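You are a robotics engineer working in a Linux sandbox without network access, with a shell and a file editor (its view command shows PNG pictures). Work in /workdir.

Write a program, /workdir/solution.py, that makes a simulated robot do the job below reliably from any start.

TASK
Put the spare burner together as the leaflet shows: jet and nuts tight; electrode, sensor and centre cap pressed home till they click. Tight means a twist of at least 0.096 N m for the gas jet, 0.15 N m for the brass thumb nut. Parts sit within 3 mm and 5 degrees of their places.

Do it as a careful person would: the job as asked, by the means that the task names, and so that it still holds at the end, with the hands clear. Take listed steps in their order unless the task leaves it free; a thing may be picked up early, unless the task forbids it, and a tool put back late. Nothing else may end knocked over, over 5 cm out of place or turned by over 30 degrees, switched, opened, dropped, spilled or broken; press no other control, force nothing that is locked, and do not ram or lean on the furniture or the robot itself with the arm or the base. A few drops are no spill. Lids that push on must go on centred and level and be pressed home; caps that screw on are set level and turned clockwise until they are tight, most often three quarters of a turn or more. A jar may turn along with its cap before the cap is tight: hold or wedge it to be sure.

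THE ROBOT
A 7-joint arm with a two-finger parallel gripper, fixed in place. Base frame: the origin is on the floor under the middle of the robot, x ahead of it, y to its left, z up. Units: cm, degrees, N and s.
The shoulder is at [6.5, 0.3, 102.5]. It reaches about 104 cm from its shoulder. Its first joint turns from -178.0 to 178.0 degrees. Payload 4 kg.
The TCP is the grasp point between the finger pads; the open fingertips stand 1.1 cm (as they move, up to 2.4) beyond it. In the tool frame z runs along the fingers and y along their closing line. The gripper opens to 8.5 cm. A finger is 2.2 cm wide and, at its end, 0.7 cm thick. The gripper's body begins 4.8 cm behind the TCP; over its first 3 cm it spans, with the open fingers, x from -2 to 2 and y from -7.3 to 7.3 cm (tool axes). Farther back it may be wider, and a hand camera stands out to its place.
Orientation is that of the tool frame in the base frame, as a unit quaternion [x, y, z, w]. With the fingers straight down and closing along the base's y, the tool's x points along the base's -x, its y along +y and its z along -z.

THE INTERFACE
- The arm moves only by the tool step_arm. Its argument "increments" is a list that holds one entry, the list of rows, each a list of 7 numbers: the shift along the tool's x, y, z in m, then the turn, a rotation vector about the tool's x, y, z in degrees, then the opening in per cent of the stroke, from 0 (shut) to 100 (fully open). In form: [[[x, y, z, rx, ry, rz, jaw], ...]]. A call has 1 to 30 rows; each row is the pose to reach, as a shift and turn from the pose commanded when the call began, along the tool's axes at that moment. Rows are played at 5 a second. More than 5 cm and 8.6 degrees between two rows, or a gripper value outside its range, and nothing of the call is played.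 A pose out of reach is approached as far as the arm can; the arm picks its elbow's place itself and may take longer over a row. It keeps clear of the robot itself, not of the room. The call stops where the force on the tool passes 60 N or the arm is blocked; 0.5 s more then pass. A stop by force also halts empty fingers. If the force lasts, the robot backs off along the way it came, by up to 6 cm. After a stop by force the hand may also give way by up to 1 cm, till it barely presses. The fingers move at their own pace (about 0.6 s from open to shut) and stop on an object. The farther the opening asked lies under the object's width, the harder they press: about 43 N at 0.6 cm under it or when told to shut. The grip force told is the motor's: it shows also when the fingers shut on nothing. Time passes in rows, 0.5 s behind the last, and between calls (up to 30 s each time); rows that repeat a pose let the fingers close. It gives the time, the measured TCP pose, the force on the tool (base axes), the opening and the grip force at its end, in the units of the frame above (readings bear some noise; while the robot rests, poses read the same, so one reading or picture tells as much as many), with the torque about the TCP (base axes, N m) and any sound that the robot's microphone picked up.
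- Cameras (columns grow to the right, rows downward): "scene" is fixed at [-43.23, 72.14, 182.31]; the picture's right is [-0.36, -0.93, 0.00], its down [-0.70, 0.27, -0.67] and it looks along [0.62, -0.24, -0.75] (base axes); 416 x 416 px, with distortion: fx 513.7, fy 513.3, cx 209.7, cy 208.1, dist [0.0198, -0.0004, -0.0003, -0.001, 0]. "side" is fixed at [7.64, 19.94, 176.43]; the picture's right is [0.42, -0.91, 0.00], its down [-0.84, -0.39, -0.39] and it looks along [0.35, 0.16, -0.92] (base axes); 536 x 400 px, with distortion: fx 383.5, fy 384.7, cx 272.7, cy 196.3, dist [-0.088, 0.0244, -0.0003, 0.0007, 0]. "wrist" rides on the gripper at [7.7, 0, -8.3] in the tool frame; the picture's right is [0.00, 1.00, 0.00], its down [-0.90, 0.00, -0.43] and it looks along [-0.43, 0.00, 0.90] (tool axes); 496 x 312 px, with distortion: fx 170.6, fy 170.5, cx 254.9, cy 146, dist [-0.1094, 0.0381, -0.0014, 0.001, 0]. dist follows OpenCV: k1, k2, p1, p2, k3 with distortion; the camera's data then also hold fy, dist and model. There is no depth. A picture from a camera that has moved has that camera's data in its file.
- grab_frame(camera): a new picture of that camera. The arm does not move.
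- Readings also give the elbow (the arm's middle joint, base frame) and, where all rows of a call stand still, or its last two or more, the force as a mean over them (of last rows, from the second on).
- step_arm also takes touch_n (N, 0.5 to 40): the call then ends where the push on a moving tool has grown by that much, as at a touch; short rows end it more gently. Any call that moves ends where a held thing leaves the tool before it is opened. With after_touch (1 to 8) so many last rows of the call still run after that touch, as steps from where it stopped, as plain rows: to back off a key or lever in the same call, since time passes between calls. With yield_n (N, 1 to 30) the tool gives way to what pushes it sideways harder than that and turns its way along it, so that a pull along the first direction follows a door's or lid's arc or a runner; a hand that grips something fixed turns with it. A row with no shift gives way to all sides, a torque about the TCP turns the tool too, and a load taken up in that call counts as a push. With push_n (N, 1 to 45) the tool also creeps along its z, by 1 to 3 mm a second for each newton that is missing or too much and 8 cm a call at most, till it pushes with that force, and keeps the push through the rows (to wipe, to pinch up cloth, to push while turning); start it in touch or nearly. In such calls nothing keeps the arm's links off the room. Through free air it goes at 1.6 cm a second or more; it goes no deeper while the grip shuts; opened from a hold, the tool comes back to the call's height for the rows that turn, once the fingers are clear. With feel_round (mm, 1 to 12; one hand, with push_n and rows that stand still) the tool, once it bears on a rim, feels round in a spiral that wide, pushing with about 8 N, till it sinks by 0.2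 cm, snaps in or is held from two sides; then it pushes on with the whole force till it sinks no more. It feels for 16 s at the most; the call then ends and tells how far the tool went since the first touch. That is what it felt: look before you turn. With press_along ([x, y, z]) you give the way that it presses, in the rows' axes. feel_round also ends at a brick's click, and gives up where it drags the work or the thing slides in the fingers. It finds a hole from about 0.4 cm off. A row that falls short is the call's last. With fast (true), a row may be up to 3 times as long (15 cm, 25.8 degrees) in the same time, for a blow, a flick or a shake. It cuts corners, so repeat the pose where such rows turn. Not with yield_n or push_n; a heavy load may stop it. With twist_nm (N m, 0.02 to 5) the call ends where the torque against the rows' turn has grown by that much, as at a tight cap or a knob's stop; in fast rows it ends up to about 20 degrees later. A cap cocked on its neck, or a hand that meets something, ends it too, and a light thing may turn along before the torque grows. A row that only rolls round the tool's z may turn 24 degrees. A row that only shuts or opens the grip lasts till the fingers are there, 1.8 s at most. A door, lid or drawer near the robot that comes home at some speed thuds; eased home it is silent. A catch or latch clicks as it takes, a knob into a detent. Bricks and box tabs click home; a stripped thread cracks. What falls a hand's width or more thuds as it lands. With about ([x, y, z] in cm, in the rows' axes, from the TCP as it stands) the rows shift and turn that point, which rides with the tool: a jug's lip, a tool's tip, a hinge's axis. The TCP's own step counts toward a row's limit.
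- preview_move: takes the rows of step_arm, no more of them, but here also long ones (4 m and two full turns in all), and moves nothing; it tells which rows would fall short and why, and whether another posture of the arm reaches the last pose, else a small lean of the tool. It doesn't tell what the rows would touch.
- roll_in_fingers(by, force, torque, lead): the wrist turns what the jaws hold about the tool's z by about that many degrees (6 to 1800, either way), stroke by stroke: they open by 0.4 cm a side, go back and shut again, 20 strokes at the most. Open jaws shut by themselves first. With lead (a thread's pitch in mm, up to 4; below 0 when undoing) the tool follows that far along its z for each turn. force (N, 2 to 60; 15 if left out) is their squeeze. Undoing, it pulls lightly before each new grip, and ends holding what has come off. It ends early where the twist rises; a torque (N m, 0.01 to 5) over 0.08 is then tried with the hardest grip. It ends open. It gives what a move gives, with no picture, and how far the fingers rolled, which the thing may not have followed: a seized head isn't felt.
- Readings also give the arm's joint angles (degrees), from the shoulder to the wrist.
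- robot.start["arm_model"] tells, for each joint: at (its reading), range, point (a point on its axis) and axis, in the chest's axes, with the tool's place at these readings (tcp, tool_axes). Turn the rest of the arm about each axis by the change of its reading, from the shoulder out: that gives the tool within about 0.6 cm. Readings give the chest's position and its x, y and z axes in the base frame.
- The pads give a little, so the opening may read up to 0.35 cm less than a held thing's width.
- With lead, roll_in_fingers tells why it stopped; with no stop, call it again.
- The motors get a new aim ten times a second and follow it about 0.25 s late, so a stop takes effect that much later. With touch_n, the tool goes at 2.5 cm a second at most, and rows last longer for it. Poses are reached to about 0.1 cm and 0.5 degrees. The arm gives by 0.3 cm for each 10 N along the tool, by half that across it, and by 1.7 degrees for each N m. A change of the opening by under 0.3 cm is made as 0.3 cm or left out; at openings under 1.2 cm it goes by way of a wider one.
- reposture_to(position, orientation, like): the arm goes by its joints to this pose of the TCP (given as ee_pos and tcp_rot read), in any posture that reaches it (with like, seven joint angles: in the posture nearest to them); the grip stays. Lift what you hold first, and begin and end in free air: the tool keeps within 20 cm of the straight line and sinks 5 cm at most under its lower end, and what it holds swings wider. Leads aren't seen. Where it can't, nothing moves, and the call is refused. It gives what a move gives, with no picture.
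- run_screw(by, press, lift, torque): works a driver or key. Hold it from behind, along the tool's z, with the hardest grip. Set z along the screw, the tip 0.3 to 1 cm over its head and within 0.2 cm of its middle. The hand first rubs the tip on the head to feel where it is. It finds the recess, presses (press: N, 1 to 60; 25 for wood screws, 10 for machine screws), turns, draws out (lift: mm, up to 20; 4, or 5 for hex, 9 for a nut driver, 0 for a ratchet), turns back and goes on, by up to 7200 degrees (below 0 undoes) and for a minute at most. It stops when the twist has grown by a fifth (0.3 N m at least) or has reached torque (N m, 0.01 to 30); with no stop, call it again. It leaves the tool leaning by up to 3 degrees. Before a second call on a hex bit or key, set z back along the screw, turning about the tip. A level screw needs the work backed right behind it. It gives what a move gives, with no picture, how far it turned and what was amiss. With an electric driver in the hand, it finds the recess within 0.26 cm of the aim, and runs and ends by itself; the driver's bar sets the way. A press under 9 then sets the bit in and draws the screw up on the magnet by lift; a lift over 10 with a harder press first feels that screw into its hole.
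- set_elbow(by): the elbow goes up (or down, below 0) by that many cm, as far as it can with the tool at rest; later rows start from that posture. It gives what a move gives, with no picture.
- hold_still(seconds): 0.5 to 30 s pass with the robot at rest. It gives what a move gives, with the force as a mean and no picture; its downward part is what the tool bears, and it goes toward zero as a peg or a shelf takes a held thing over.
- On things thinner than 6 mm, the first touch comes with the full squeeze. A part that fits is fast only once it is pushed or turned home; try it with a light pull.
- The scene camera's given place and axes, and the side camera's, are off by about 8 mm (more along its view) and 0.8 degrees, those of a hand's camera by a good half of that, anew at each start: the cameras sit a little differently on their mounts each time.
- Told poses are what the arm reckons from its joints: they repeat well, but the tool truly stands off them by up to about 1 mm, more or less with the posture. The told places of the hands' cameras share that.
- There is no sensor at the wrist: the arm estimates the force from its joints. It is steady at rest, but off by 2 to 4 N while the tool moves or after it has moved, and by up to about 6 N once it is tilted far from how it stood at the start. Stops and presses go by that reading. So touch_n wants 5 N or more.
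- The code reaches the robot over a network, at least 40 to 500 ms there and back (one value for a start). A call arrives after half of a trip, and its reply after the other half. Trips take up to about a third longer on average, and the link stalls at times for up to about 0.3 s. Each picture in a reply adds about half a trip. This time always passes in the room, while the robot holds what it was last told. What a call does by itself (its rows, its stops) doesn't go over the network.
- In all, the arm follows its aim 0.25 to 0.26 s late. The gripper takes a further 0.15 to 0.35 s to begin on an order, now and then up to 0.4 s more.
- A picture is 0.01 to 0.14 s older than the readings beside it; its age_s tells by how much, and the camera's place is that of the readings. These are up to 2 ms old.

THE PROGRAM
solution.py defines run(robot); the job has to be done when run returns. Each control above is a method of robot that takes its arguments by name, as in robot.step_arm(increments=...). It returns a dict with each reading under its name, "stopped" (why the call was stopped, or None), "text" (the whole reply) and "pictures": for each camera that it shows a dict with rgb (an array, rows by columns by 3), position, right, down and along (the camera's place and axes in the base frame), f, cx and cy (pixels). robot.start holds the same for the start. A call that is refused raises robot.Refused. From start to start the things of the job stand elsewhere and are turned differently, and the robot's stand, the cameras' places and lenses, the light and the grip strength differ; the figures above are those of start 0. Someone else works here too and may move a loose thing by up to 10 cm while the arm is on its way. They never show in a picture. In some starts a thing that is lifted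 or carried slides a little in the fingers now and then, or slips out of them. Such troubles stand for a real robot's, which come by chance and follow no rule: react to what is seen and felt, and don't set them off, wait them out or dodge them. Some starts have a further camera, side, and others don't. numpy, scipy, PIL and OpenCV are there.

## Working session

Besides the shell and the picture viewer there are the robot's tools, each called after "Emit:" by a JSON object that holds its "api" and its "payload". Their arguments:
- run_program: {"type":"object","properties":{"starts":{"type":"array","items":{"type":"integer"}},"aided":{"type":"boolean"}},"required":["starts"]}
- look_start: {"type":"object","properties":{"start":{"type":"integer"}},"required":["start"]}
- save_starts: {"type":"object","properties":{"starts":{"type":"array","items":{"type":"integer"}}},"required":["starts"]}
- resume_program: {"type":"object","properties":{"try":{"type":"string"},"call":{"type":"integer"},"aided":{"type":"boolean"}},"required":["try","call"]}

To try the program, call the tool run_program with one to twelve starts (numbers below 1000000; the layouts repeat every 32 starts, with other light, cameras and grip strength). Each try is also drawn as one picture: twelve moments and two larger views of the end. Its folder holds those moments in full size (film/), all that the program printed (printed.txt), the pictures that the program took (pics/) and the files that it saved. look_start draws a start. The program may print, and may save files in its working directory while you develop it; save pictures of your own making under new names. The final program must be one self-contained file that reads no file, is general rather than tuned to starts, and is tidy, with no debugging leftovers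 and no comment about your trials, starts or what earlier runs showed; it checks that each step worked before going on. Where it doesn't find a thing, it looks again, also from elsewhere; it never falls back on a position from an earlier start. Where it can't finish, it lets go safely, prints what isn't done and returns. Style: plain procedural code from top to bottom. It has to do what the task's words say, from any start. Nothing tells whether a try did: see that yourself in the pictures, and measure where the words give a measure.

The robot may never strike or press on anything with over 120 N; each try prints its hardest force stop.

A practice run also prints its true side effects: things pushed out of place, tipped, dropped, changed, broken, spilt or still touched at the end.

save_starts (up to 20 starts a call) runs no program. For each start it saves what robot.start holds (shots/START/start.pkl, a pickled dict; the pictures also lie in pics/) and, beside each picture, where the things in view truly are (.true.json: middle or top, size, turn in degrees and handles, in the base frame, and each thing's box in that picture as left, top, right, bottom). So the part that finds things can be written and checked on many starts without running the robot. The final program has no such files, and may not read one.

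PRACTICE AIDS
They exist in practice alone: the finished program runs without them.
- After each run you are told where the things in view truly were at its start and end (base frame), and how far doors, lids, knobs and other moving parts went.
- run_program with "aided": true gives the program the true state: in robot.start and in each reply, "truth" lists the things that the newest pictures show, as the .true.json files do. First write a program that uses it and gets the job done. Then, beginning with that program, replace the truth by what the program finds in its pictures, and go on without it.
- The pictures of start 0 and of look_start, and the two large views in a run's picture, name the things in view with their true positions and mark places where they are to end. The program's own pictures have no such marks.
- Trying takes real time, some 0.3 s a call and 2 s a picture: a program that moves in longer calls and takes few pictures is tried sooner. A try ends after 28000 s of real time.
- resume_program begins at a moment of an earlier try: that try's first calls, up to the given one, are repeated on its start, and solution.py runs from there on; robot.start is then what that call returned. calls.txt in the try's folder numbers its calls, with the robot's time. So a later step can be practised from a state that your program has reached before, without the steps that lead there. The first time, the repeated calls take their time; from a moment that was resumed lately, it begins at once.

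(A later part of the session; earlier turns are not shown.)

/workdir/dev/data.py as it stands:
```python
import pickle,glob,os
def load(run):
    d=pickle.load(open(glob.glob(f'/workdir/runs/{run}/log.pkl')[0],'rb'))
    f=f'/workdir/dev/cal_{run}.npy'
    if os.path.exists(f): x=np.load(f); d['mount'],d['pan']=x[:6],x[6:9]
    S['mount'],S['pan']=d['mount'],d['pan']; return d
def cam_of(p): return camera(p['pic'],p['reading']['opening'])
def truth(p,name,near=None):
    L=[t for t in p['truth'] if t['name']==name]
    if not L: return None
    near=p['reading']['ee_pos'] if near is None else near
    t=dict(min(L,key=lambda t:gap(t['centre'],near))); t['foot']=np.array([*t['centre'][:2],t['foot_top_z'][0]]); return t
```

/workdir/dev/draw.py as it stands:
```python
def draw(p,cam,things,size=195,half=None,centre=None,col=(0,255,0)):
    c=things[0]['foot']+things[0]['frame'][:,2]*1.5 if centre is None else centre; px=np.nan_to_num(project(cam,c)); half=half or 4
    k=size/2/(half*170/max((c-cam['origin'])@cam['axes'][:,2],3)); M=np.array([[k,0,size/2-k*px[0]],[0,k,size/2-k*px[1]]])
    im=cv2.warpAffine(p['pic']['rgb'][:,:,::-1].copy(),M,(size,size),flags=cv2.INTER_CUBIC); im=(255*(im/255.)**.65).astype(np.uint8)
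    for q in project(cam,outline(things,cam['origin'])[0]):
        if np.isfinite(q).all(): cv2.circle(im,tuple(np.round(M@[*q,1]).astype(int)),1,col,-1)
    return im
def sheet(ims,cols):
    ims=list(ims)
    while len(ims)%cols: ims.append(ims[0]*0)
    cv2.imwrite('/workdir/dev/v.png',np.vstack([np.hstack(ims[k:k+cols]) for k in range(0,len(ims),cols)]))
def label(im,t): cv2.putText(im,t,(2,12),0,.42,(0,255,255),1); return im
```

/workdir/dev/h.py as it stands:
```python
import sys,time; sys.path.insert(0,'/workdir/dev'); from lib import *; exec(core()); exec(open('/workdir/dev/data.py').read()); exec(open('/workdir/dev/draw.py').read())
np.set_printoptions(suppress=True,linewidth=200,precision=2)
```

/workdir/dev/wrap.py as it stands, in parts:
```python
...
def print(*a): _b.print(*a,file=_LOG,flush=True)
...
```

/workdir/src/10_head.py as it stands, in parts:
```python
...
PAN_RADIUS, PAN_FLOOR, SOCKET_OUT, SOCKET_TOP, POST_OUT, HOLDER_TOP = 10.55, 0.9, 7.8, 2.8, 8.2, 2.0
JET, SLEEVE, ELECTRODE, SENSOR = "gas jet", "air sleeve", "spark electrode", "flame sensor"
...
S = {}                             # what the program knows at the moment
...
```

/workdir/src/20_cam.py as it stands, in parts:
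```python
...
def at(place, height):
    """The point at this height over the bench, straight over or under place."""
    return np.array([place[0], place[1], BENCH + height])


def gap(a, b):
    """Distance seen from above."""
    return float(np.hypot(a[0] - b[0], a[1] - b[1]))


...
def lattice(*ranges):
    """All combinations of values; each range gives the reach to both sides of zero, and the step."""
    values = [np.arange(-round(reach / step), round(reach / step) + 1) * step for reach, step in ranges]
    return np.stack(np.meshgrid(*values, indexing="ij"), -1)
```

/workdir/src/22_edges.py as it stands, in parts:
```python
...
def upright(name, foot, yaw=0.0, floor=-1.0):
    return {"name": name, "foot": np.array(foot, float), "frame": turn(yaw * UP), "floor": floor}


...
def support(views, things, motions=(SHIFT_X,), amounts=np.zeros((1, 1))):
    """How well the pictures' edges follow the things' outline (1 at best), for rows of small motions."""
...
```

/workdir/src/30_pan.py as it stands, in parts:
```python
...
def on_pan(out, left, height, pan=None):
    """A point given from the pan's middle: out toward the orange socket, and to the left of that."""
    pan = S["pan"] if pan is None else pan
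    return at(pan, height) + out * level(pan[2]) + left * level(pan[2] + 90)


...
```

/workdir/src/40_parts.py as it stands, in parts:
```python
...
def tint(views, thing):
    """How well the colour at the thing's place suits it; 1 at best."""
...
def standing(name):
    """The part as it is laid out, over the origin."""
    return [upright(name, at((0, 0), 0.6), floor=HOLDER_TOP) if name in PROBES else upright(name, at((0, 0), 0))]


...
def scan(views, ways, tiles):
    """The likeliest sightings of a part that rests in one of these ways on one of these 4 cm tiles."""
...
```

Emit:
{"api": "run_program", "payload": {"starts": [32,33,34,35,36,37,38,40,42,43,45,47], "aided": true}}

```text
start 32: the program ran to its end; ended at 3066 s after 1674 calls; force stops 0; side effects: none; picture: runs/024_start32/film.png
truly, at the start (base frame, cm): air sleeve middle [64.0, 45.5, 75.4], turned 147.0 degrees; burner ring middle [21.4, 63.2, 75.5], turned 30.0 degrees; spark guard middle [38.5, 25.9, 77.1], turned 32.0 degrees; gas jet middle [20.0, 46.4, 74.9], turned -160.0 degrees; centre cap middle [49.1, 19.8, 74.7], turned -156.0 degrees; spark electrode middle [57.8, 38.5, 77.0], turned -9.0 degrees; flame sensor middle [63.3, 37.6, 77.1], turned -9.0 degrees; brass thumb nut middle [18.8, 40.0, 75.1], turned -175.0 degrees; brass thumb nut middle [55.9, 29.4, 75.1], turned 164.0 degrees
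truly, at the end (base frame, cm): air sleeve middle [39.8, 48.4, 76.3], turned -106.0 degrees; burner ring middle [39.8, 48.5, 79.3], turned -45.0 degrees; spark guard middle [36.1, 40.9, 77.0], turned 6.0 degrees; gas jet middle [39.7, 48.4, 76.4], turned -165.0 degrees; centre cap middle [39.8, 48.5, 80.9], turned -157.0 degrees; spark electrode middle [34.2, 42.9, 78.0], turned 21.0 degrees; flame sensor middle [45.2, 53.9, 78.1], turned 65.0 degrees; brass thumb nut middle [45.5, 42.6, 79.2], turned -174.0 degrees; brass thumb nut middle [33.9, 54.2, 79.2], turned -158.0 degrees; probe holder middle [60.5, 38.1, 75.0], turned -9.0 degrees; burner pan middle [39.7, 48.4, 76.5], turned -45.0 degrees

start 33: the program ran to its end; ended at 3531 s after 1879 calls; force stops 0; side effects: none; picture: runs/024_start33/film.png
truly, at the start (base frame, cm): air sleeve middle [29.7, 34.6, 75.4], turned -179.0 degrees; burner ring middle [25.3, 67.7, 75.5], turned 50.0 degrees; spark guard middle [44.4, 23.4, 77.1], turned 71.0 degrees; gas jet middle [61.4, 38.0, 74.9], turned 83.0 degrees; centre cap middle [39.1, 33.5, 74.7], turned 21.0 degrees; spark electrode middle [60.7, 55.6, 77.0], turned -14.0 degrees; flame sensor middle [66.1, 54.2, 77.1], turned -14.0 degrees; brass thumb nut middle [19.5, 43.6, 75.1], turned -121.0 degrees; brass thumb nut middle [17.7, 52.8, 75.1], turned -88.0 degrees; burner pan middle [39.7, 53.4, 76.5], turned -45.0 degrees; probe holder middle [63.4, 54.9, 75.0], turned -14.0 degrees
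truly, at the end (base frame, cm): air sleeve middle [39.8, 53.4, 76.3], turned -62.0 degrees; burner ring middle [39.8, 53.4, 79.3], turned -46.0 degrees; spark guard middle [34.1, 47.9, 78.0], turned 86.0 degrees; gas jet middle [39.8, 53.4, 76.4], turned 90.0 degrees; centre cap middle [39.8, 53.4, 80.9], turned 50.0 degrees; spark electrode middle [50.4, 49.2, 74.7], turned -15.0 degrees; flame sensor middle [45.3, 58.9, 78.1], turned -4.0 degrees; brass thumb nut middle [45.5, 47.6, 79.2], turned -107.0 degrees; brass thumb nut middle [34.0, 59.2, 79.2], turned -101.0 degrees; burner pan middle [39.8, 53.4, 76.5], turned -45.0 degrees; probe holder middle [63.4, 54.9, 75.0], turned -14.0 degrees; burner leaflet middle [43.9, 83.0, 87.3], turned -45.0 degrees

start 34: the program ran to its end; ended at 1806 s after 937 calls; force stops 0; side effects: none; picture: runs/024_start34/film.png
truly, at the start (base frame, cm): air sleeve middle [51.3, 16.9, 75.4], turned 20.0 degrees; burner ring middle [24.8, 53.0, 75.5], turned 50.0 degrees; spark guard middle [58.0, 23.2, 77.1], turned 82.0 degrees; gas jet middle [33.2, 19.3, 74.9], turned 171.0 degrees; centre cap middle [46.9, 10.5, 74.7], turned 0.0 degrees; spark electrode middle [58.1, 38.2, 77.0], turned -77.0 degrees; flame sensor middle [59.4, 32.8, 77.1], turned -77.0 degrees; brass thumb nut middle [44.9, 18.1, 75.1], turned -35.0 degrees; brass thumb nut middle [37.3, 13.1, 75.1], turned 147.0 degrees; burner pan middle [39.7, 38.4, 76.5], turned -45.0 degrees; burner leaflet middle [43.9, 68.0, 87.3], turned -45.0 degrees; probe holder middle [58.7, 35.5, 75.0], turned -77.0 degrees
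truly, at the end (base frame, cm): air sleeve middle [39.8, 38.3, 76.3], turned 12.0 degrees; burner ring middle [39.8, 38.3, 79.3], turned -44.0 degrees; spark guard middle [34.4, 32.8, 78.0], turned 74.0 degrees; gas jet middle [39.8, 38.3, 76.4], turned 165.0 degrees; centre cap middle [39.8, 38.3, 80.9], turned 5.0 degrees; spark electrode middle [34.3, 32.8, 78.0], turned -76.0 degrees; flame sensor middle [50.3, 35.2, 74.6], turned 156.0 degrees; brass thumb nut middle [34.0, 44.1, 79.2], turned -22.0 degrees; brass thumb nut middle [45.6, 32.6, 79.2], turned -179.0 degrees; burner pan middle [39.8, 38.3, 76.5], turned -45.0 degrees; probe holder middle [58.8, 35.4, 75.0], turned -76.0 degrees; burner leaflet middle [43.9, 68.0, 87.3], turned -45.0 degrees

start 35: the program ran to its end; ended at 2053 s after 1070 calls; force stops 0; side effects: none; picture: runs/024_start35/film.png
truly, at the start (base frame, cm): air sleeve middle [44.3, -12.1, 75.4], turned -156.0 degrees; burner ring middle [53.3, 32.1, 75.5], turned -19.0 degrees; spark guard middle [69.7, -2.6, 77.1], turned -22.0 degrees; gas jet middle [31.7, 1.8, 74.9], turned 71.0 degrees; centre cap middle [34.0, -13.5, 74.7], turned 31.0 degrees; spark electrode middle [62.4, -8.0, 77.0], turned -77.0 degrees; flame sensor middle [63.7, -13.4, 77.1], turned -77.0 degrees; brass thumb nut middle [34.5, -4.6, 75.1], turned 175.0 degrees; brass thumb nut middle [37.1, 30.4, 75.1], turned 155.0 degrees; probe holder middle [63.1, -10.7, 75.0], turned -77.0 degrees; burner pan middle [51.7, 9.7, 76.5], turned -90.0 degrees
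truly, at the end (base frame, cm): air sleeve middle [51.7, 9.7, 76.3], turned -141.0 degrees; burner ring middle [51.7, 9.7, 79.3], turned -90.0 degrees; spark guard middle [43.9, 9.7, 78.0], turned -11.0 degrees; gas jet middle [51.7, 9.7, 76.4], turned 15.0 degrees; centre cap middle [51.7, 9.7, 80.9], turned 45.0 degrees; spark electrode middle [43.9, 9.7, 78.0], turned 50.0 degrees; flame sensor middle [63.7, -13.4, 77.1], turned -77.0 degrees; brass thumb nut middle [51.7, 17.9, 79.2], turned 130.0 degrees; brass thumb nut middle [51.7, 1.5, 79.2], turned 128.0 degrees; burner pan middle [51.7, 9.7, 76.5], turned -90.0 degrees; probe holder middle [63.0, -10.7, 75.0], turned -77.0 degrees; burner leaflet middle [75.6, 27.7, 87.3], turned -90.0 degrees

start 36: the program ran to its end; ended at 1519 s after 884 calls; force stops 0; side effects: none; picture: runs/024_start36/film.png
truly, at the start (base frame, cm): air sleeve middle [56.0, 24.0, 75.4], turned -67.0 degrees; burner ring middle [24.4, 57.6, 75.5], turned 55.0 degrees; spark guard middle [50.0, 26.7, 77.1], turned -37.0 degrees; gas jet middle [40.7, 19.0, 74.9], turned -116.0 degrees; centre cap middle [48.8, 19.6, 74.7], turned 2.0 degrees; spark electrode middle [58.3, 37.9, 77.0], turned -55.0 degrees; flame sensor middle [61.5, 33.3, 77.1], turned -55.0 degrees; brass thumb nut middle [5.4, 48.1, 75.1], turned 164.0 degrees; brass thumb nut middle [30.0, 23.6, 75.1], turned -135.0 degrees; burner pan middle [39.7, 43.4, 76.5], turned -45.0 degrees; probe holder middle [59.9, 35.6, 75.0], turned -55.0 degrees; burner leaflet middle [43.9, 73.0, 87.3], turned -45.0 degrees
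truly, at the end (base frame, cm): air sleeve middle [39.8, 43.4, 76.3], turned 162.0 degrees; burner ring middle [30.4, 51.9, 78.2], turned 56.0 degrees; spark guard middle [50.0, 26.7, 77.1], turned -37.0 degrees; gas jet middle [39.7, 43.4, 76.4], turned -119.0 degrees; centre cap middle [48.8, 19.6, 74.7], turned 2.0 degrees; spark electrode middle [34.2, 37.9, 78.0], turned -70.0 degrees; flame sensor middle [51.6, 32.7, 74.7], turned -1.0 degrees; brass thumb nut middle [5.4, 48.1, 75.1], turned 164.0 degrees; brass thumb nut middle [30.0, 23.6, 75.1], turned -135.0 degrees; burner pan middle [39.7, 43.4, 76.5], turned -45.0 degrees; probe holder middle [59.8, 35.6, 75.0], turned -54.0 degrees; burner leaflet middle [43.9, 73.0, 87.3], turned -45.0 degrees

start 37: the program ran to its end; ended at 5623 s after 2847 calls; force stops 0; side effects: wb guard on the floor; picture: runs/024_start37/film.png
truly, at the start (base frame, cm): air sleeve middle [45.2, -20.6, 75.4], turned -59.0 degrees; burner ring middle [51.1, 25.7, 75.5], turned -11.0 degrees; spark guard middle [37.4, -11.8, 77.1], turned -55.0 degrees; gas jet middle [34.7, -6.9, 74.9], turned -155.0 degrees; centre cap middle [34.1, -19.2, 74.7], turned 54.0 degrees; spark electrode middle [61.4, -17.0, 77.0], turned -61.0 degrees; flame sensor middle [64.1, -21.9, 77.1], turned -61.0 degrees; brass thumb nut middle [30.2, -3.3, 75.1], turned -88.0 degrees; brass thumb nut middle [32.3, 22.2, 75.1], turned 27.0 degrees; probe holder middle [62.7, -19.4, 75.0], turned -61.0 degrees
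truly, at the end (base frame, cm): air sleeve middle [51.8, 2.6, 76.3], turned -60.0 degrees; burner ring middle [51.8, 2.6, 79.3], turned -90.0 degrees; spark guard middle [42.0, -29.7, 1.5], turned 66.0 degrees; gas jet middle [51.8, 2.6, 76.4], turned 150.0 degrees; centre cap middle [51.8, 2.6, 80.9], turned 152.0 degrees; spark electrode middle [49.9, -9.4, 74.7], turned -77.0 degrees; flame sensor middle [59.6, 2.6, 78.1], turned 17.0 degrees; brass thumb nut middle [51.8, 10.8, 79.2], turned -129.0 degrees; brass thumb nut middle [51.7, -5.6, 79.2], turned 90.0 degrees; probe holder middle [62.7, -19.4, 75.0], turned -61.0 degrees; burner pan middle [51.8, 2.6, 76.5], turned -90.0 degrees

start 38: the program ran to its end; ended at 2338 s after 1410 calls; force stops 0; side effects: none; picture: runs/024_start38/film.png
truly, at the start (base frame, cm): air sleeve middle [40.0, 28.0, 75.4], turned 76.0 degrees; burner ring middle [14.7, 64.1, 75.5], turned 51.0 degrees; spark guard middle [51.3, 51.3, 77.1], turned -153.0 degrees; gas jet middle [5.3, 45.0, 74.9], turned 83.0 degrees; centre cap middle [34.4, 20.7, 74.7], turned -56.0 degrees; spark electrode middle [48.0, 41.6, 77.0], turned -63.0 degrees; flame sensor middle [50.5, 36.6, 77.1], turned -63.0 degrees; brass thumb nut middle [8.7, 40.1, 75.1], turned 165.0 degrees; brass thumb nut middle [7.3, 49.3, 75.1], turned -4.0 degrees; burner pan middle [29.7, 48.4, 76.5], turned -45.0 degrees; lamp board middle [-9.5, 76.3, 74.8], turned -45.0 degrees
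truly, at the end (base frame, cm): air sleeve middle [29.8, 48.4, 76.3], turned 121.0 degrees; burner ring middle [29.8, 48.4, 79.3], turned -44.0 degrees; spark guard middle [24.3, 42.9, 78.0], turned 179.0 degrees; gas jet middle [29.8, 48.4, 76.4], turned 16.0 degrees; centre cap middle [29.8, 48.4, 80.9], turned -82.0 degrees; spark electrode middle [24.3, 42.8, 78.0], turned -72.0 degrees; flame sensor middle [35.3, 53.9, 78.1], turned -61.0 degrees; brass thumb nut middle [35.6, 42.6, 79.2], turned 136.0 degrees; brass thumb nut middle [24.0, 54.1, 79.2], turned -23.0 degrees; burner pan middle [29.8, 48.4, 76.5], turned -45.0 degrees; probe holder middle [49.3, 39.1, 75.0], turned -63.0 degrees; burner leaflet middle [35.0, 79.8, 87.3], turned -40.0 degrees

start 40: the program ran to its end; ended at 4848 s after 2513 calls; force stops 0; side effects: wb guard on the floor; picture: runs/024_start40/film.png
truly, at the start (base frame, cm): air sleeve middle [42.4, 27.1, 75.4], turned 127.0 degrees; burner ring middle [15.6, 65.0, 75.5], turned 47.0 degrees; spark guard middle [35.2, 18.2, 77.1], turned 121.0 degrees; gas jet middle [48.2, 26.6, 74.9], turned -117.0 degrees; centre cap middle [31.9, 28.4, 74.7], turned -143.0 degrees; spark electrode middle [47.4, 48.8, 77.0], turned -58.0 degrees; flame sensor middle [50.4, 44.1, 77.1], turned -58.0 degrees; brass thumb nut middle [24.1, 24.7, 75.1], turned -49.0 degrees; brass thumb nut middle [6.3, 46.4, 75.1], turned 18.0 degrees; burner pan middle [29.7, 48.4, 76.5], turned -45.0 degrees; probe holder middle [48.9, 46.4, 75.0], turned -58.0 degrees
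truly, at the end (base frame, cm): air sleeve middle [29.6, 48.4, 76.3], turned 139.0 degrees; burner ring middle [29.7, 48.3, 79.3], turned 135.0 degrees; spark guard middle [26.5, -1.7, 1.5], turned 61.0 degrees; centre cap middle [29.7, 48.3, 80.9], turned -138.0 degrees; spark electrode middle [24.2, 42.7, 78.0], turned -42.0 degrees; flame sensor middle [35.1, 53.9, 78.1], turned 29.0 degrees; brass thumb nut middle [23.8, 54.0, 79.2], turned -57.0 degrees; brass thumb nut middle [35.5, 42.6, 79.2], turned -4.0 degrees; burner pan middle [29.7, 48.3, 76.5], turned -44.0 degrees

start 42: the program ran to its end; ended at 4958 s after 2834 calls; force stops 0; side effects: wb mixer on the floor; picture: runs/024_start42/film.png
truly, at the start (base frame, cm): air sleeve middle [49.0, 26.8, 75.4], turned 175.0 degrees; burner ring middle [25.8, 69.7, 75.5], turned 44.0 degrees; spark guard middle [61.8, 55.8, 77.1], turned 139.0 degrees; gas jet middle [21.1, 40.5, 74.9], turned -140.0 degrees; centre cap middle [40.3, 28.3, 74.7], turned 17.0 degrees; spark electrode middle [57.9, 46.7, 77.0], turned -41.0 degrees; flame sensor middle [62.1, 43.0, 77.1], turned -41.0 degrees; brass thumb nut middle [12.0, 51.6, 75.1], turned 63.0 degrees; brass thumb nut middle [21.7, 49.7, 75.1], turned -72.0 degrees; burner pan middle [39.7, 53.4, 76.5], turned -45.0 degrees
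truly, at the end (base frame, cm): air sleeve middle [55.9, 15.9, 1.4], turned -73.0 degrees; burner ring middle [39.7, 53.4, 79.3], turned -44.0 degrees; spark guard middle [46.8, 49.9, 78.4], turned 139.0 degrees; gas jet middle [39.7, 53.4, 76.4], turned -135.0 degrees; centre cap middle [39.7, 53.4, 80.9], turned 33.0 degrees; spark electrode middle [34.2, 47.8, 78.0], turned -72.0 degrees; flame sensor middle [45.2, 58.9, 78.1], turned 129.0 degrees; brass thumb nut middle [33.9, 59.2, 79.2], turned 70.0 degrees; brass thumb nut middle [45.5, 47.6, 79.2], turned -110.0 degrees; probe holder middle [60.0, 44.8, 75.0], turned -41.0 degrees; burner pan middle [39.7, 53.4, 76.5], turned -45.0 degrees

start 43: the program ran to its end; ended at 1872 s after 869 calls; force stops 0; side effects: wb jet on the floor; picture: runs/024_start43/film.png
truly, at the start (base frame, cm): air sleeve middle [54.2, 37.4, 75.4], turned 73.0 degrees; burner ring middle [21.7, 68.6, 75.5], turned 45.0 degrees; spark guard middle [40.7, 34.9, 77.1], turned -151.0 degrees; gas jet middle [32.7, 28.0, 74.9], turned -179.0 degrees; centre cap middle [42.2, 28.1, 74.7], turned -31.0 degrees; spark electrode middle [52.5, 49.7, 77.0], turned -58.0 degrees; flame sensor middle [55.4, 45.0, 77.1], turned -58.0 degrees; brass thumb nut middle [4.4, 64.8, 75.1], turned 41.0 degrees; brass thumb nut middle [15.0, 52.1, 75.1], turned -177.0 degrees; probe holder middle [53.9, 47.3, 75.0], turned -58.0 degrees; burner pan middle [34.7, 53.4, 76.5], turned -45.0 degrees
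truly, at the end (base frame, cm): air sleeve middle [34.7, 53.4, 76.3], turned 74.0 degrees; burner ring middle [34.7, 53.3, 79.3], turned -45.0 degrees; spark guard middle [29.1, 47.9, 78.0], turned 177.0 degrees; gas jet middle [33.5, 42.0, 0.9], turned -94.0 degrees; centre cap middle [34.7, 53.3, 80.9], turned -30.0 degrees; spark electrode middle [29.2, 47.8, 78.0], turned -27.0 degrees; flame sensor middle [40.2, 58.9, 78.1], turned -71.0 degrees; brass thumb nut middle [40.5, 47.5, 79.2], turned 26.0 degrees; brass thumb nut middle [28.9, 59.2, 79.2], turned 166.0 degrees; burner pan middle [34.7, 53.3, 76.5], turned -45.0 degrees; probe holder middle [53.7, 47.5, 75.0], turned -57.0 degrees; burner leaflet middle [38.9, 83.0, 87.3], turned -45.0 degrees

start 45: the program ran to its end; ended at 3460 s after 2298 calls; force stops 0; side effects: none; picture: runs/024_start45/film.png
truly, at the start (base frame, cm): air sleeve middle [36.8, 23.0, 75.4], turned -131.0 degrees; burner ring middle [29.4, 60.2, 75.5], turned 51.0 degrees; spark guard middle [59.3, 24.8, 77.1], turned 61.0 degrees; gas jet middle [47.0, 24.3, 74.9], turned -89.0 degrees; centre cap middle [53.8, 18.0, 74.7], turned -179.0 degrees; spark electrode middle [69.2, 44.5, 77.0], turned -82.0 degrees; flame sensor middle [70.0, 38.9, 77.1], turned -82.0 degrees; brass thumb nut middle [21.5, 43.7, 75.1], turned -97.0 degrees; brass thumb nut middle [16.0, 45.9, 75.1], turned -170.0 degrees
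truly, at the end (base frame, cm): air sleeve middle [45.3, 35.1, 76.8], turned -82.0 degrees; burner ring middle [37.1, 52.7, 77.2], turned 59.0 degrees; spark guard middle [59.3, 24.8, 77.1], turned 61.0 degrees; gas jet middle [44.7, 43.4, 76.4], turned -76.0 degrees; centre cap middle [53.8, 18.0, 74.7], turned -179.0 degrees; spark electrode middle [39.2, 37.9, 78.0], turned -67.0 degrees; flame sensor middle [50.2, 48.9, 78.1], turned -11.0 degrees; brass thumb nut middle [21.5, 43.7, 75.1], turned -97.0 degrees; brass thumb nut middle [16.0, 45.9, 75.1], turned -170.0 degrees; burner pan middle [44.7, 43.4, 76.5], turned -45.0 degrees; burner leaflet middle [48.9, 73.0, 87.3], turned -45.0 degrees; probe holder middle [69.6, 41.7, 75.0], turned -82.0 degrees; pink filter middle [15.8, 81.6, 74.6], turned -45.0 degrees; lamp board middle [5.5, 71.3, 74.8], turned -45.0 degrees

start 47: the program ran to its end; ended at 1566 s after 902 calls; force stops 0; side effects: none; picture: runs/024_start47/film.png
truly, at the start (base frame, cm): air sleeve middle [63.8, 56.6, 75.4], turned -115.0 degrees; burner ring middle [21.9, 66.6, 75.5], turned 54.0 degrees; spark guard middle [55.8, 34.2, 77.1], turned -52.0 degrees; gas jet middle [14.7, 48.9, 74.9], turned -103.0 degrees; centre cap middle [46.4, 28.7, 74.7], turned 45.0 degrees; spark electrode middle [57.5, 47.6, 77.0], turned -45.0 degrees; flame sensor middle [61.5, 43.6, 77.1], turned -45.0 degrees; brass thumb nut middle [19.6, 49.6, 75.1], turned -162.0 degrees; brass thumb nut middle [36.7, 32.7, 75.1], turned 34.0 degrees; burner pan middle [39.7, 53.4, 76.5], turned -45.0 degrees
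truly, at the end (base frame, cm): air sleeve middle [39.7, 53.5, 76.3], turned -99.0 degrees; burner ring middle [39.6, 53.5, 79.3], turned -45.0 degrees; spark guard middle [34.2, 47.8, 78.0], turned -133.0 degrees; gas jet middle [39.7, 53.4, 76.4], turned -165.0 degrees; centre cap middle [39.6, 53.5, 80.9], turned 43.0 degrees; spark electrode middle [34.2, 47.9, 78.0], turned 25.0 degrees; flame sensor middle [45.2, 58.9, 78.1], turned -48.0 degrees; brass thumb nut middle [45.5, 47.6, 79.2], turned -159.0 degrees; brass thumb nut middle [33.9, 59.2, 79.2], turned 49.0 degrees; burner pan middle [39.7, 53.4, 76.5], turned -45.0 degrees; probe holder middle [59.5, 45.5, 75.0], turned -45.0 degrees; burner leaflet middle [43.9, 83.0, 87.3], turned -45.0 degrees
```

```bash
cd /workdir; python3 dev/s.py 024 | sed 's/ lean[^ ]*//g'
```

```text
024_start32 |jet S f2 |sleeve DROP carry_over! S f2 |electrode f3 p1 |sensor DROP carry_over! S rest90 f2 p1 |ring pick_up! S DROP carry_over! S f2 |nut f1 |nut f1 |cap f2 p1 |guard DROP carry_over! S rest105 pick_up! S rest105 pick_up! S pick_up! S rest105 pick_up! S rest105 pick_up! S rest105 pick_up! S rest105 pick_up! S rest105 pick_up! S rest105 pick_up! S rest105 pick_up! S rest105 pick_up! S rest105 pick_up! S rest105 pick_up! S rest105 pick_up! S rest105 pick_up! S rest105 pick_up! S rest105 pick_up! 
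      Stopped the spark guard couldn't be fetched and fitted OK 3065.7
024_start33 |jet S f2 |sleeve DROP carry_over! S rest90 pick_up! S rest90 pick_up! S rest90 pick_up! S rest90 pick_up! S rest90 noplace set_down rest180 f3 |electrode DROP carry_over! S pick_up! S rest90 pick_up! S pick_up! S pick_up! S pick_up! S pick_up! S rest90 pick_up! S pick_up! S pick_up! S pick_up! S pick_up! S pick_up! S pick_up! S S rest90 pick_up! S pick_up! S pick_up! 
      Stopped the spark electrode couldn't be fetched and fitted |sensor f5 p1 |ring DROP carry_over! S close_on! pick_up! S f3 |nut f1 |nut f1 |cap f3 p1 |guard DROP carry_over! S rest90 noplace set_down rest0 f3 OK 3530.5
024_start34 |jet S f1 |sleeve SLIP DROP carry_over! S rest0 f2 |electrode f2 p1 |sensor DROP carry_over! S S S S 
      Stopped the flame sensor couldn't be fetched and fitted |ring f2 |nut SLIP carry_over! rest0 SLIP carry_over! S rest0 f1 |nut rest0 f1 |cap THUD DROP carry_over! S f3 p1 |guard DROP carry_over! S rest0 f2 OK 1806.1
024_start35 |jet S THUD DROP carry_over! S rest132 noplace set_down rest0 f2 |sleeve f2 |electrode DROP carry_over! S rest90 f2 p1 |sensor pick_up! S S S S 
      Stopped the flame sensor couldn't be fetched and fitted |ring DROP carry_over! S close_on! pick_up! S S f2 |nut f1 |nut f1 |cap f2 p1 |guard DROP carry_over! S rest0 f2 OK 2053.2
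024_start36 |jet S f2 |sleeve DROP carry_over! S rest180 f2 |electrode f2 p1 |sensor THUD DROP carry_over! S rest90 pick_up! S S rest90 pick_up! S S rest90 pick_up! S S rest90 pick_up! S 
      Stopped the flame sensor couldn't be fetched and fitted |ring DROP carry_over! S S S S 
      Stopped the burner ring couldn't be fetched and fitted 
      Stopped: the burner ring couldn't be fetched and fitted. 
      Not done: burner ring, brass thumb nut, brass thumb nut, centre cap, spark guard 1518.7
024_start37 |jet S THUD DROP carry_over! S rest132 noplace set_down rest0 f2 |sleeve f2 |electrode DROP carry_over! S rest90 close_on! pick_up! S rest90 close_on! pick_up! S rest90 close_on! pick_up! S rest90 close_on! pick_up! S rest90 close_on! pick_up! S rest90 close_on! pick_up! S rest90 close_on! pick_up! S rest90 close_on! pick_up! S rest90 close_on! pick_up! S rest90 close_on! pick_up! S rest90 close_on! pick_up! S rest90 close_on! pick_up! S rest90 close_on! pick_up! S rest90 close_on! pick_up! S rest90 close_on! pick_up! S rest90 close_on! pick_up! S rest90 close_on! pick_up! 
      Stopped the spark electrode couldn't be fetched and fitted |sensor f2 p2 |ring f2 |nut f1 |nut f1 |cap DROP carry_over! S f2 p1 |guard THUD DROP carry_over! S rest90 pick_up! S rest90 pick_up! S rest90 pick_up! S rest90 pick_up! S rest90 pick_up! S rest90 pick_up! S rest90 pick_up! S rest90 pick_up! S rest90 pick_up! S rest90 pick_up! S rest90 pick_up! S rest90 pick_up! S rest90 pick_up! S rest90 pick_up! S rest90 pick_up! S rest90 pick_up! S rest90 pick_up! 
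      Stopped the spark guard couldn't be fetched and fitted OK 5622.6
024_start38 |jet S THUD DROP carry_over! S rest0 f1 |sleeve f2 |electrode DROP carry_over! S rest90 f2 p1 |sensor f2 p1 |ring f2 |nut f1 |nut f1 |cap DROP carry_over! S f4 p1 |guard DROP carry_over! S rest90 noplace set_down rest90 noplace set_down rest90 noplace set_down rest90 noplace set_down rest90 noplace set_down rest90 noplace set_down rest90 noplace set_down rest90 noplace SLIP carry_over! set_down S rest90 noplace set_down rest90 noplace set_down rest90 noplace SLIP carry_over! set_down S rest90 pick_up! S rest90 noplace set_down rest0 f12 OK 2338.0
024_start40 |jet S f1 |sleeve DROP carry_over! S rest0 f2 |electrode f2 p1 |sensor DROP carry_over! S rest90 noplace set_down rest90 f3 p1 |ring DROP carry_over! S close_on! pick_up! S close_on! pick_up! S close_on! pick_up! S close_on! pick_up! S close_on! pick_up! S close_on! pick_up! S pick_up! S close_on! pick_up! S close_on! pick_up! S SLIP close_on! pick_up! S close_on! pick_up! S close_on! pick_up! S f5 make_fast! set_down f3 |nut SLIP carry_over! rest0 f1 |nut S rest0 f1 |cap f4 p1 |guard THUD DROP carry_over! THUD S rest90 pick_up! S rest90 pick_up! S rest90 pick_up! S rest90 pick_up! S rest90 pick_up! S rest90 pick_up! S rest90 pick_up! S rest90 pick_up! S rest90 pick_up! S rest90 pick_up! S rest90 pick_up! S rest90 pick_up! S rest90 pick_up! S rest90 pick_up! S rest90 pick_up! S rest90 pick_up! S rest90 pick_up! 
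      Stopped the spark guard couldn't be fetched and fitted OK 4847.3
024_start42 |jet S f1 |sleeve THUD DROP carry_over! S rest180 pick_up! S rest180 pick_up! S rest180 pick_up! S rest180 pick_up! S rest180 pick_up! S rest180 pick_up! S rest180 pick_up! S rest180 pick_up! S rest180 pick_up! S rest180 pick_up! S rest180 pick_up! S rest180 pick_up! S rest180 pick_up! S rest180 pick_up! S rest180 pick_up! S rest180 pick_up! S rest180 pick_up! 
      Stopped the air sleeve couldn't be fetched and fitted |electrode f2 p1 |sensor DROP carry_over! S rest90 f2 p1 |ring f2 |nut pick_up! f3 |nut S SLIP carry_over! S rest0 carry_over! SLIP S rest0 f3 |cap DROP carry_over! S SLIP carry_over! S f2 p1 |guard DROP carry_over! S rest42 close_on! pick_up! S rest42 pick_up! S rest42 pick_up! S rest42 pick_up! S rest42 pick_up! S rest42 close_on! pick_up! S rest42 pick_up! S rest42 pick_up! S rest42 pick_up! S rest42 pick_up! S pick_up! S rest42 pick_up! S rest42 pick_up! S pick_up! S rest42 pick_up! S rest42 pick_up! S rest42 pick_up! 
      Stopped the spark guard couldn't be fetched and fitted OK 4958.2
024_start43 |jet S THUD DROP carry_over! S S S rest132 pick_up! S S 
      Stopped the gas jet couldn't be fetched and fitted |sleeve f2 |electrode DROP carry_over! S rest90 f2 p1 |sensor f2 p2 |ring f2 |nut f1 |nut f1 |cap THUD DROP carry_over! S f2 p1 |guard DROP carry_over! S rest0 f2 OK 1872.3
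024_start45 |jet S f1 |sleeve DROP carry_over! S rest90 pick_up! S rest90 pick_up! S rest90 pick_up! S rest90 pick_up! S rest90 pick_up! S rest90 pick_up! S rest90 pick_up! S rest90 pick_up! S rest90 pick_up! S rest90 pick_up! S rest90 pick_up! S rest90 pick_up! S rest90 pick_up! S rest90 pick_up! S rest90 pick_up! S rest90 pick_up! S rest90 pick_up! 
      Stopped the air sleeve couldn't be fetched and fitted |electrode f2 p1 |sensor DROP carry_over! S rest90 noplace set_down rest90 f3 p1 |ring DROP carry_over! S pick_up! S pick_up! S close_on! pick_up! S pick_up! S close_on! pick_up! S close_on! pick_up! S S pick_up! S pick_up! S S close_on! pick_up! S close_on! pick_up! S close_on! pick_up! S pick_up! S pick_up! S pick_up! S pick_up! 
      Stopped the burner ring couldn't be fetched and fitted 
      Stopped: the burner ring couldn't be fetched and fitted. 
      Not done: burner ring, brass thumb nut, brass thumb nut, centre cap, spark guard 3460.4
024_start47 |jet S DROP carry_over! S rest0 f2 |sleeve f2 |electrode DROP carry_over! S rest90 pick_up! S rest90 noplace set_down rest90 f3 p1 |sensor f2 p2 |ring f2 |nut f1 |nut f1 |cap DROP carry_over! S f2 p1 |guard DROP carry_over! S rest90 noplace set_down rest0 f3 OK 1565.9
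```

```bash
cd /workdir; awk '/== \(.flame/{f=1} /== \(.burner/{f=0} f' runs/024_start35/log.txt | grep -v 'set_elbow' | grep -v 'travel t=\|look_from<survey' | cut -c1-200 | grep -v 'nut@\|ring@\|cap@\|guard@\|support pan\|pan_has'; grep 'sensor@' runs/024_start35/log.txt | cut -c1-200; echo; for d in runs/0{1[0-9],2[0-9]}_*; do grep -B3 'left the tool' $d/log.txt 2>/dev/null | grep '^  #' | grep -B2 'left the tool'| awk -v d=$d '{printf "%s %s %s %s %s | ", $2,$3,$4,$5,$6} /left the tool/{print d}'; done | tail -24 | cut -c1-200
```

```text
== ('flame sensor', 7.8, 0)
>> choose_grip  -> [ 63.5  -13.4   79.07  30.    10.  ] 
  #392 pic[69] pick_up
>> choose_grip  -> [ 63.61 -13.47  79.07  30.    10.  ] 
>> support flame sensor 1 0.66
>> pick_up [flame sensor@[ 63.74 -13.4   74.6 ] ax[0. 0. 1.] yaw0.0 s0.37] -> False TRUE [63.7, -13.4, 77.1] yaw -77.0 tilt 0
>> survey  -> None 
>> survey  -> None 
>> survey  -> None 
>> survey  -> None 
Stopped the flame sensor couldn't be fetched and fitted
>> carry_out  -> None 
     flame sensor@[ 63.7  -13.34  74.6 ] ax[0. 0. 1.] yaw0.0 s0.42 TRUE [63.7, -13.4, 77.1] yaw -77.0 tilt 0
     flame sensor@[ 63.62 -13.34  74.6 ] ax[0. 0. 1.] yaw0.0 s0.45 TRUE [63.7, -13.4, 77.1] yaw -77.0 tilt 0
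     flame sensor@[ 63.63 -13.33  74.6 ] ax[0. 0. 1.] yaw0.0 s0.37 TRUE [63.7, -13.4, 77.1] yaw -77.0 tilt 0
>> pick_up [flame sensor@[ 63.74 -13.4   74.6 ] ax[0. 0. 1.] yaw0.0 s0.37] -> False TRUE [63.7, -13.4, 77.1] yaw -77.0 tilt 0

carry_over t=83.0 p=[61.31, 38.03, 78.59] | travel t=84.3 p=[61.3, 38.0, 84.05] | runs/018_start1
carry_over t=736.5 p=[24.64, 49.18, 79.55] | runs/018_start31
carry_over t=819.6 p=[24.71, 49.19, 79.52] | travel t=820.9 p=[24.68, 49.17, 85.63] | runs/018_start31
carry_over t=899.1 p=[19.73, 51.03, 79.53] | travel t=900.4 p=[19.69, 51.09, 85.63] | runs/018_start31
sink t=374.8 p=[49.24, 42.97, 79.37] | sink t=375.6 p=[49.24, 42.97, 79.37] | feel_into_place t=376.5 p=[49.45, 42.71, 80.13] | runs/018_start9
sink t=1616.2 p=[43.45, 54.11, 83.97] | sink t=1617.0 p=[43.36, 54.11, 83.84] | sink t=1617.6 p=[43.59, 53.74, 83.56] | runs/020_start17
carry_over t=969.4 p=[36.49, 36.61, 79.58] | travel t=970.6 p=[36.56, 36.65, 85.77] | travel t=971.1 p=[36.47, 36.51, 85.7] | runs/020_start23
set_fingers t=151.1 p=[32.05, 30.96, 76.43] | t=152.9 p=[32.05, 30.93, 78.44] h=90.2 | runs/021_start8
carry_over t=275.4 p=[52.95, 13.56, 79.49] | travel t=276.5 p=[52.94, 13.61, 84.97] | travel t=277.9 p=[50.22, 22.0, 84.8] | runs/023_start14
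carry_over t=892.2 p=[33.41, 27.91, 78.47] | travel t=893.4 p=[33.42, 27.98, 84.61] | runs/023_start29
carry_over t=452.4 p=[16.37, 43.98, 78.96] | travel t=453.7 p=[16.46, 43.97, 85.11] | runs/023_start30
carry_over t=1224.8 p=[43.1, 27.73, 78.45] | travel t=1226.2 p=[43.06, 27.67, 84.69] | runs/023_start30
carry_over t=254.6 p=[51.36, 16.93, 79.52] | carry_over t=255.3 p=[51.33, 16.95, 80.27] | runs/024_start34
carry_over t=868.5 p=[44.85, 18.12, 78.96] | runs/024_start34
carry_over t=911.6 p=[37.31, 13.08, 78.94] | runs/024_start34
carry_over t=1777.3 p=[37.33, 35.78, 79.38] | travel t=1778.6 p=[37.3, 35.76, 85.69] | runs/024_start38
carry_over t=2014.2 p=[37.23, 35.47, 79.29] | travel t=2015.3 p=[37.19, 35.53, 85.79] | runs/024_start38
set_fingers t=1694.5 p=[22.77, 57.59, 78.31] | set_fingers t=1696.3 p=[22.78, 57.62, 78.12] | close_on t=1697.6 p=[22.69, 57.34, 80.19] | runs/024_start40
carry_over t=2138.4 p=[6.26, 46.44, 78.89] | travel t=2139.8 p=[6.33, 46.44, 85.1] | runs/024_start40
carry_over t=2598.4 p=[16.91, 55.24, 79.02] | travel t=2599.6 p=[16.96, 55.15, 85.03] | runs/024_start42
carry_over t=2705.4 p=[16.95, 55.28, 78.99] | travel t=2705.9 p=[16.85, 55.25, 79.07] | runs/024_start42
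carry_over t=3096.1 p=[39.92, 34.05, 78.4] | travel t=3097.5 p=[39.97, 34.04, 84.62] | runs/024_start42
```

```bash
cd /workdir; awk '/== \(.flame/{f=1} /== \(.burner/{f=0} f' runs/024_start35/log.txt | head -14 | cut -c1-260; cat > dev/t.py <<'E'
exec(open('/workdir/dev/h.py').read())
import glob,pickle,collections
L=pickle.load(open('/workdir/runs/024_start35/log.pkl','rb'))
P=L['pics'][70:78]; print([p['tag'] for p in P][:2], L['pics'][78]['tag'])
S.update(P[-1]['state']); views=[cam_of(p) for p in P]
th=upright(SENSOR,at((63.7,-13.4),0.6),floor=HOLDER_TOP)
print(S['false leads'])
for c in views: print(gap(c['origin'],th['foot']).__round__(1),support([c],[th]),tint([c],th))
places = lattice((32, 4), (36, 4)).reshape(-1, 2)
bench = [on_pan(out, left, 0) for out, left in places if np.hypot(out, left) > 9 and out < (29 if left < -2 else 13)]
for t in scan(views,standing(SENSOR),bench): print(t['foot'],t['score'])
sheet([draw(p,c,[th],size=150,half=4) for p,c in zip(P,views)],8)
E
python3 dev/t.py
```

```text
== ('flame sensor', 7.8, 0)
>> choose_grip  -> [ 63.5  -13.4   79.07  30.    10.  ] 
  #388 travel t=707.3 p=[43.82, 9.78, 85.05] h=29.8 F=[-0.2, -1.2, -0.1] o=2.0 g=0.2 q3,7=-51,158 
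  #389 travel t=710.7 p=[56.5, -16.43, 85.01] h=29.5 F=[0.0, -0.4, -0.5] o=2.81 g=0.1 q3,7=-115,175 ['out of reach, approached as far as the arm can: row 12 (row 12: joint 7 at its end (1 is at the shoulder); short by 0.9 cm and 0.0 degrees)']
  #390 set_elbow t=711.9 p=[56.5, -16.4, 85.01] h=29.7 F=[0.5, -1.3, -0.4] o=2.81 g=0.0 q3,7=-110,175 ['out of reach, approached as far as the arm can: row 1']
  #391 travel t=712.9 p=[56.39, -16.51, 84.89] h=29.7 F=[-0.5, 0.0, -0.2] o=2.81 g=0.0 q3,7=-110,175 ['out of reach, approached as far as the arm can: row 1 (row 1: joint 7 at its end (1 is at the shoulder); short by 0.8 cm and 1.0 degrees)']
  #392 pic[69] pick_up
>> choose_grip  -> [ 63.61 -13.47  79.07  30.    10.  ] 
>> support flame sensor 1 0.66
  #393 travel t=714.2 p=[57.1, -16.25, 84.78] h=28.8 F=[0.7, -1.4, -0.2] o=2.81 g=0.1 q3,7=-108,175 ['out of reach, approached as far as the arm can: row 1 (row 1: joint 7 at its end (1 is at the shoulder); short by 1.2 cm and 2.0 degrees)']
  #394 set_elbow t=715.2 p=[57.1, -16.23, 84.78] h=28.8 F=[0.7, -1.3, -0.3] o=2.81 g=0.2 q3,7=-108,175 ['out of reach, approached as far as the arm can: row 1']
  #395 travel t=716.4 p=[58.57, -15.52, 84.34] h=28.7 F=[-0.1, -1.1, -0.9] o=2.81 g=0.1 q3,7=-108,175 ['out of reach, approached as far as the arm can: row 2 (row 2: joint 7 at its end (1 is at the shoulder); short by 1.9 cm and 2.0 degrees)']
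>> pick_up [flame sensor@[ 63.74 -13.4   74.6 ] ax[0. 0. 1.] yaw0.0 s0.37] -> False TRUE [63.7, -13.4, 77.1] yaw -77.0 tilt 0
  #396 travel t=717.5 p=[58.48, -15.68, 88.48] h=28.3 F=[0.0, -0.7, -0.1] o=2.81 g=0.1 q3,7=-113,175 ['out of reach, approached as far as the arm can: row 2 (row 2: joint 7 at its end (1 is at the shoulder); short by 1.0 cm and 0.0 degrees)']
['look_from<survey', 'look_from<survey'] look_from<survey
[]
21.5 [0.4] 1.0
25.3 [0.] 0.0
34.8 [0.] 0.0
46.6 [0.] 0.0
54.6 [0.] 0.0
52.7 [0.] 0.0
49.4 [0.] 0.0
47.3 [0.] 0.0
[53.28 32.4  74.6 ] 0.13839607209139101
[25.77  3.66 74.6 ] 0.12830336961764474
[20.6  23.91 74.6 ] 0.12673476386745286
[27.19  2.41 74.6 ] 0.08656479653059412
[21.11 24.   74.6 ] 0.10244804137484595
[25.94 11.33 74.6 ] 0.08150563954010046
[26.94 -3.51 74.6 ] 0.07162785590682301
[69.86 -3.51 74.6 ] 0.047873684470522544
[55.86 47.98 74.6 ] 0.0
[27.02 12.33 74.6 ] 0.03803158214150527
[67.86 -2.85 74.6 ] 0.022970892103134345
```

View /workdir/dev/v.png

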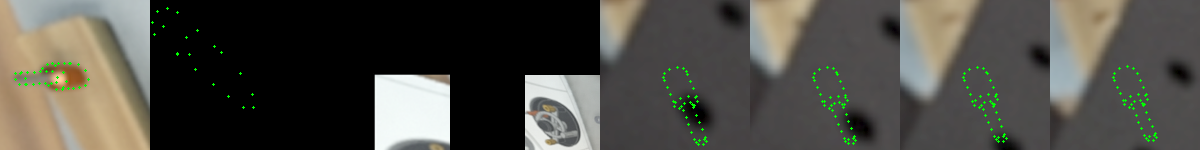

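```bash
cd /workdir; awk '/== \(.spark el/{f=1} /== \(.flame/{f=0} f' runs/024_start35/log.txt | awk '/resting/{f=1} f' | grep -v ' sink t=' | cut -c1-190 | head -48; for d in runs/02[34]_*; do echo -n "$(basename $d):$(grep -o 'q3,7=-\?[0-9]*' $d/log.txt | cut -d= -f2 | sort -n | sed -n '1p;$p' | tr '\n' ' ')/$(grep -c 'at its end\|blocked\|leant' $d/log.txt) "; done
```

```text
>> resting  -> spark electrode@[56.41 -2.64 74.65] ax[-0.91 -0.41  0.  ] yaw-155.6 TRUE [54.1, -3.7, 74.7] yaw -64.0 tilt 90
>> choose_grip  -> [  53.69   -3.88   76.84 -155.57  -30.  ] 
>> support spark electrode 4 0.29
  #340 travel t=634.8 p=[52.05, -1.27, 85.01] h=-30.2 F=[-1.1, -0.9, 0.9] o=8.53 g=0.0 q3,7=30,-6 
  #341 travel t=638.9 p=[53.74, -3.86, 85.01] h=204.6 F=[-1.1, -0.8, -0.8] o=8.53 g=0.1 q3,7=58,-100 
  #342 travel t=642.5 p=[53.73, -3.89, 84.99] h=204.4 F=[-0.6, -1.3, -0.3] o=2.81 g=0.1 q3,7=46,-61 
  #343 set_elbow t=644.7 p=[53.74, -3.89, 85.0] h=204.4 F=[-0.4, -0.7, 0.8] o=2.81 g=0.1 q3,7=9,-65 ['out of reach, approached as far as the arm can: row 1']
  #344 travel t=646.2 p=[53.63, -3.95, 78.95] h=204.4 F=[-0.7, -1.6, -0.8] o=2.81 g=0.0 q3,7=8,-38 
  #345 pic[67] pick_up
>> support spark electrode 1 0.20
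  #346 descend t=648.3 p=[53.71, -3.87, 76.82] h=204.3 F=[-0.3, -1.3, -0.4] o=2.81 g=0.2 q3,7=10,-31 
  #347 set_fingers t=649.4 p=[53.69, -3.87, 76.85] h=204.3 F=[-1.1, -1.4, -0.3] o=1.28 g=25.0 q3,7=10,-31 
>> close_on  -> True 
>> pick_up [spark electrode@[56.41 -2.64 74.65] ax[-0.91 -0.41  0.  ] yaw-155.6 s0.37] -> True TRUE [54.1, -3.6, 74.7] yaw -66.0 tilt 91
>> choose_placing  -> [[ 42.01  10.86  79.09 -30.03  60.3 ], 0.66] 
  #348 carry_over t=650.8 p=[53.66, -3.83, 78.85] h=204.3 F=[-0.3, -1.5, -0.1] o=1.28 g=24.5 q3,7=8,-38 
  #349 travel t=656.2 p=[43.25, 9.19, 85.24] h=-44.0 F=[0.5, -2.2, 0.0] o=1.28 g=25.0 q3,7=33,-82 
  #350 travel t=657.4 p=[42.06, 10.85, 85.33] h=-30.1 F=[0.3, -0.4, -1.5] o=1.28 g=25.1 q3,7=38,-82 
  #351 travel t=659.2 p=[42.01, 10.82, 85.31] h=-29.8 F=[-0.6, -0.1, -0.8] o=1.28 g=25.2 q3,7=68,-108 
  #352 set_elbow t=664.4 p=[41.97, 10.79, 85.3] h=-30.1 F=[-0.5, -1.0, -1.0] o=1.28 g=24.6 q3,7=41,-6 ['out of reach, approached as far as the arm can: row 1']
  #353 travel t=665.4 p=[42.04, 10.92, 85.25] h=-29.9 F=[-0.5, -0.6, -0.7] o=1.28 g=24.8 q3,7=41,-6 
>> carry_over  -> True 
  #354 pic[68] put_on
>> blank_out  -> None spark electrode@[43.93  9.82 82.26] ax[0.01 0.   1.  ] yaw-30.2 s0.37 mid [43.95  9.83 84.71] TRUE [43.9, 9.8, 84.7] yaw 72.0 tilt 1
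>> support pan 1 0.51
>> pan_has_moved  -> False [51.69  9.82 -0.01]
>> choose_placing  -> [[ 41.99  10.92  79.09 -30.01  60.3 ], 0.45] 
  #355 travel t=666.9 p=[41.94, 11.01, 84.35] h=-30.0 F=[-1.8, -0.6, 0.7] o=1.28 g=24.6 q3,7=40,-9 
  #356 set_elbow t=668.6 p=[41.96, 10.98, 84.37] h=-30.0 F=[0.3, -0.5, 0.8] o=1.28 g=25.2 q3,7=17,-8 ['out of reach, approached as far as the arm can: row 1']
  #357 travel t=669.5 p=[42.02, 10.91, 84.38] h=-30.0 F=[-0.2, -1.4, 0.0] o=1.28 g=25.3 q3,7=17,-9 
>> carry_over  -> True 
  #358 descend t=672.3 p=[41.97, 10.87, 80.6] h=-29.9 F=[-1.6, -1.0, -0.8] o=1.28 g=25.4 q3,7=15,-16 
  #359 lower_onto t=673.2 p=[41.98, 10.88, 80.63] h=-29.9 F=[-1.6, -0.9, -0.9] o=1.28 g=25.6 q3,7=15,-16 
>> sink [[-1.5   0.    3.39], [43.89  9.82 76.3 ], 5] -> [43.87  9.81 76.3 ] 
>> sink [[-1.5   0.    3.39], [43.87  9.81 76.1 ], 6] -> [43.89  9.8  76.09] 
>> lower_onto  -> 2.09 
>> feel_into_place  -> True 
  #371 set_fingers t=684.9 p=[41.95, 11.05, 79.07] h=-30.1 F=[-1.4, 0.2, -0.9] o=2.81 g=0.1 q3,7=15,-20 
  #372 let_go t=686.6 p=[41.94, 11.03, 83.12] h=-30.1 F=[1.2, -0.9, -0.8] o=2.81 g=0.0 q3,7=16,-11 
>> choose_grip  -> [43.89  9.8  82.33 29.68  0.  ] 
  #373 travel t=688.9 p=[41.95, 10.94, 83.4] h=-29.8 F=[0.3, -0.5, -0.5] o=2.76 g=0.1 q3,7=2,56 
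  #374 travel t=691.5 p=[43.85, 9.8, 83.27] h=29.9 F=[-0.5, -0.4, -0.8] o=2.0 g=0.1 q3,7=-56,151 
  #375 set_elbow t=693.2 p=[43.94, 9.84, 83.32] h=29.8 F=[-0.3, -1.3, -1.3] o=2.0 g=0.0 q3,7=-35,168 ['out of reach, approached as far as the arm can: row 1']
  #376 travel t=694.2 p=[43.78, 9.71, 83.32] h=29.7 F=[-1.2, -1.6, -0.6] o=1.96 g=0.0 q3,7=-36,167 
  #377 descend t=695.5 p=[43.91, 9.76, 82.29] h=29.7 F=[-0.5, 0.0, 1.2] o=1.96 g=0.1 q3,7=-40,161 
  #378 set_fingers t=697.0 p=[43.89, 9.77, 82.29] h=29.7 F=[-0.4, -0.5, 1.1] o=0.24 g=18.6 q3,7=-41,161 
>> sink [[0. 0. 0.], [43.89  9.77 81.09], 32] -> [43.93  9.72 82.13] 
  #386 set_fingers t=705.0 p=[43.78, 9.68, 82.03] h=29.8 F=[-0.1, -0.8, 0.9] o=2.0 g=0.0 q3,7=-45,157 
023_start12:-31 40 /0 023_start14:-40 54 /0 023_start21:-23 43 /0 023_start22:-27 38 /0 023_start23:-31 60 /0 023_start24:-28 44 /0 023_start25:-34 46 /0 023_start29:-31 44 /0 023_start30:-43 75 /0 023_start31:-23 38 /0 023_start7:-23 35 /0 023_start9:-29 37 /0 024_start32:-43 55 /0 024_start33:-44 74 /0 024_start34:-46 66 /0 024_start35:-118 70 /109 024_start36:-44 53 /0 024_start37:-55 75 /0 024_start38:-61 76 /0 024_start40:-64 55 /0 024_start42:-43 58 /0 024_start43:-50 52 /0 024_start45:-44 61 /0 024_start47:-41 72 /0 
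```

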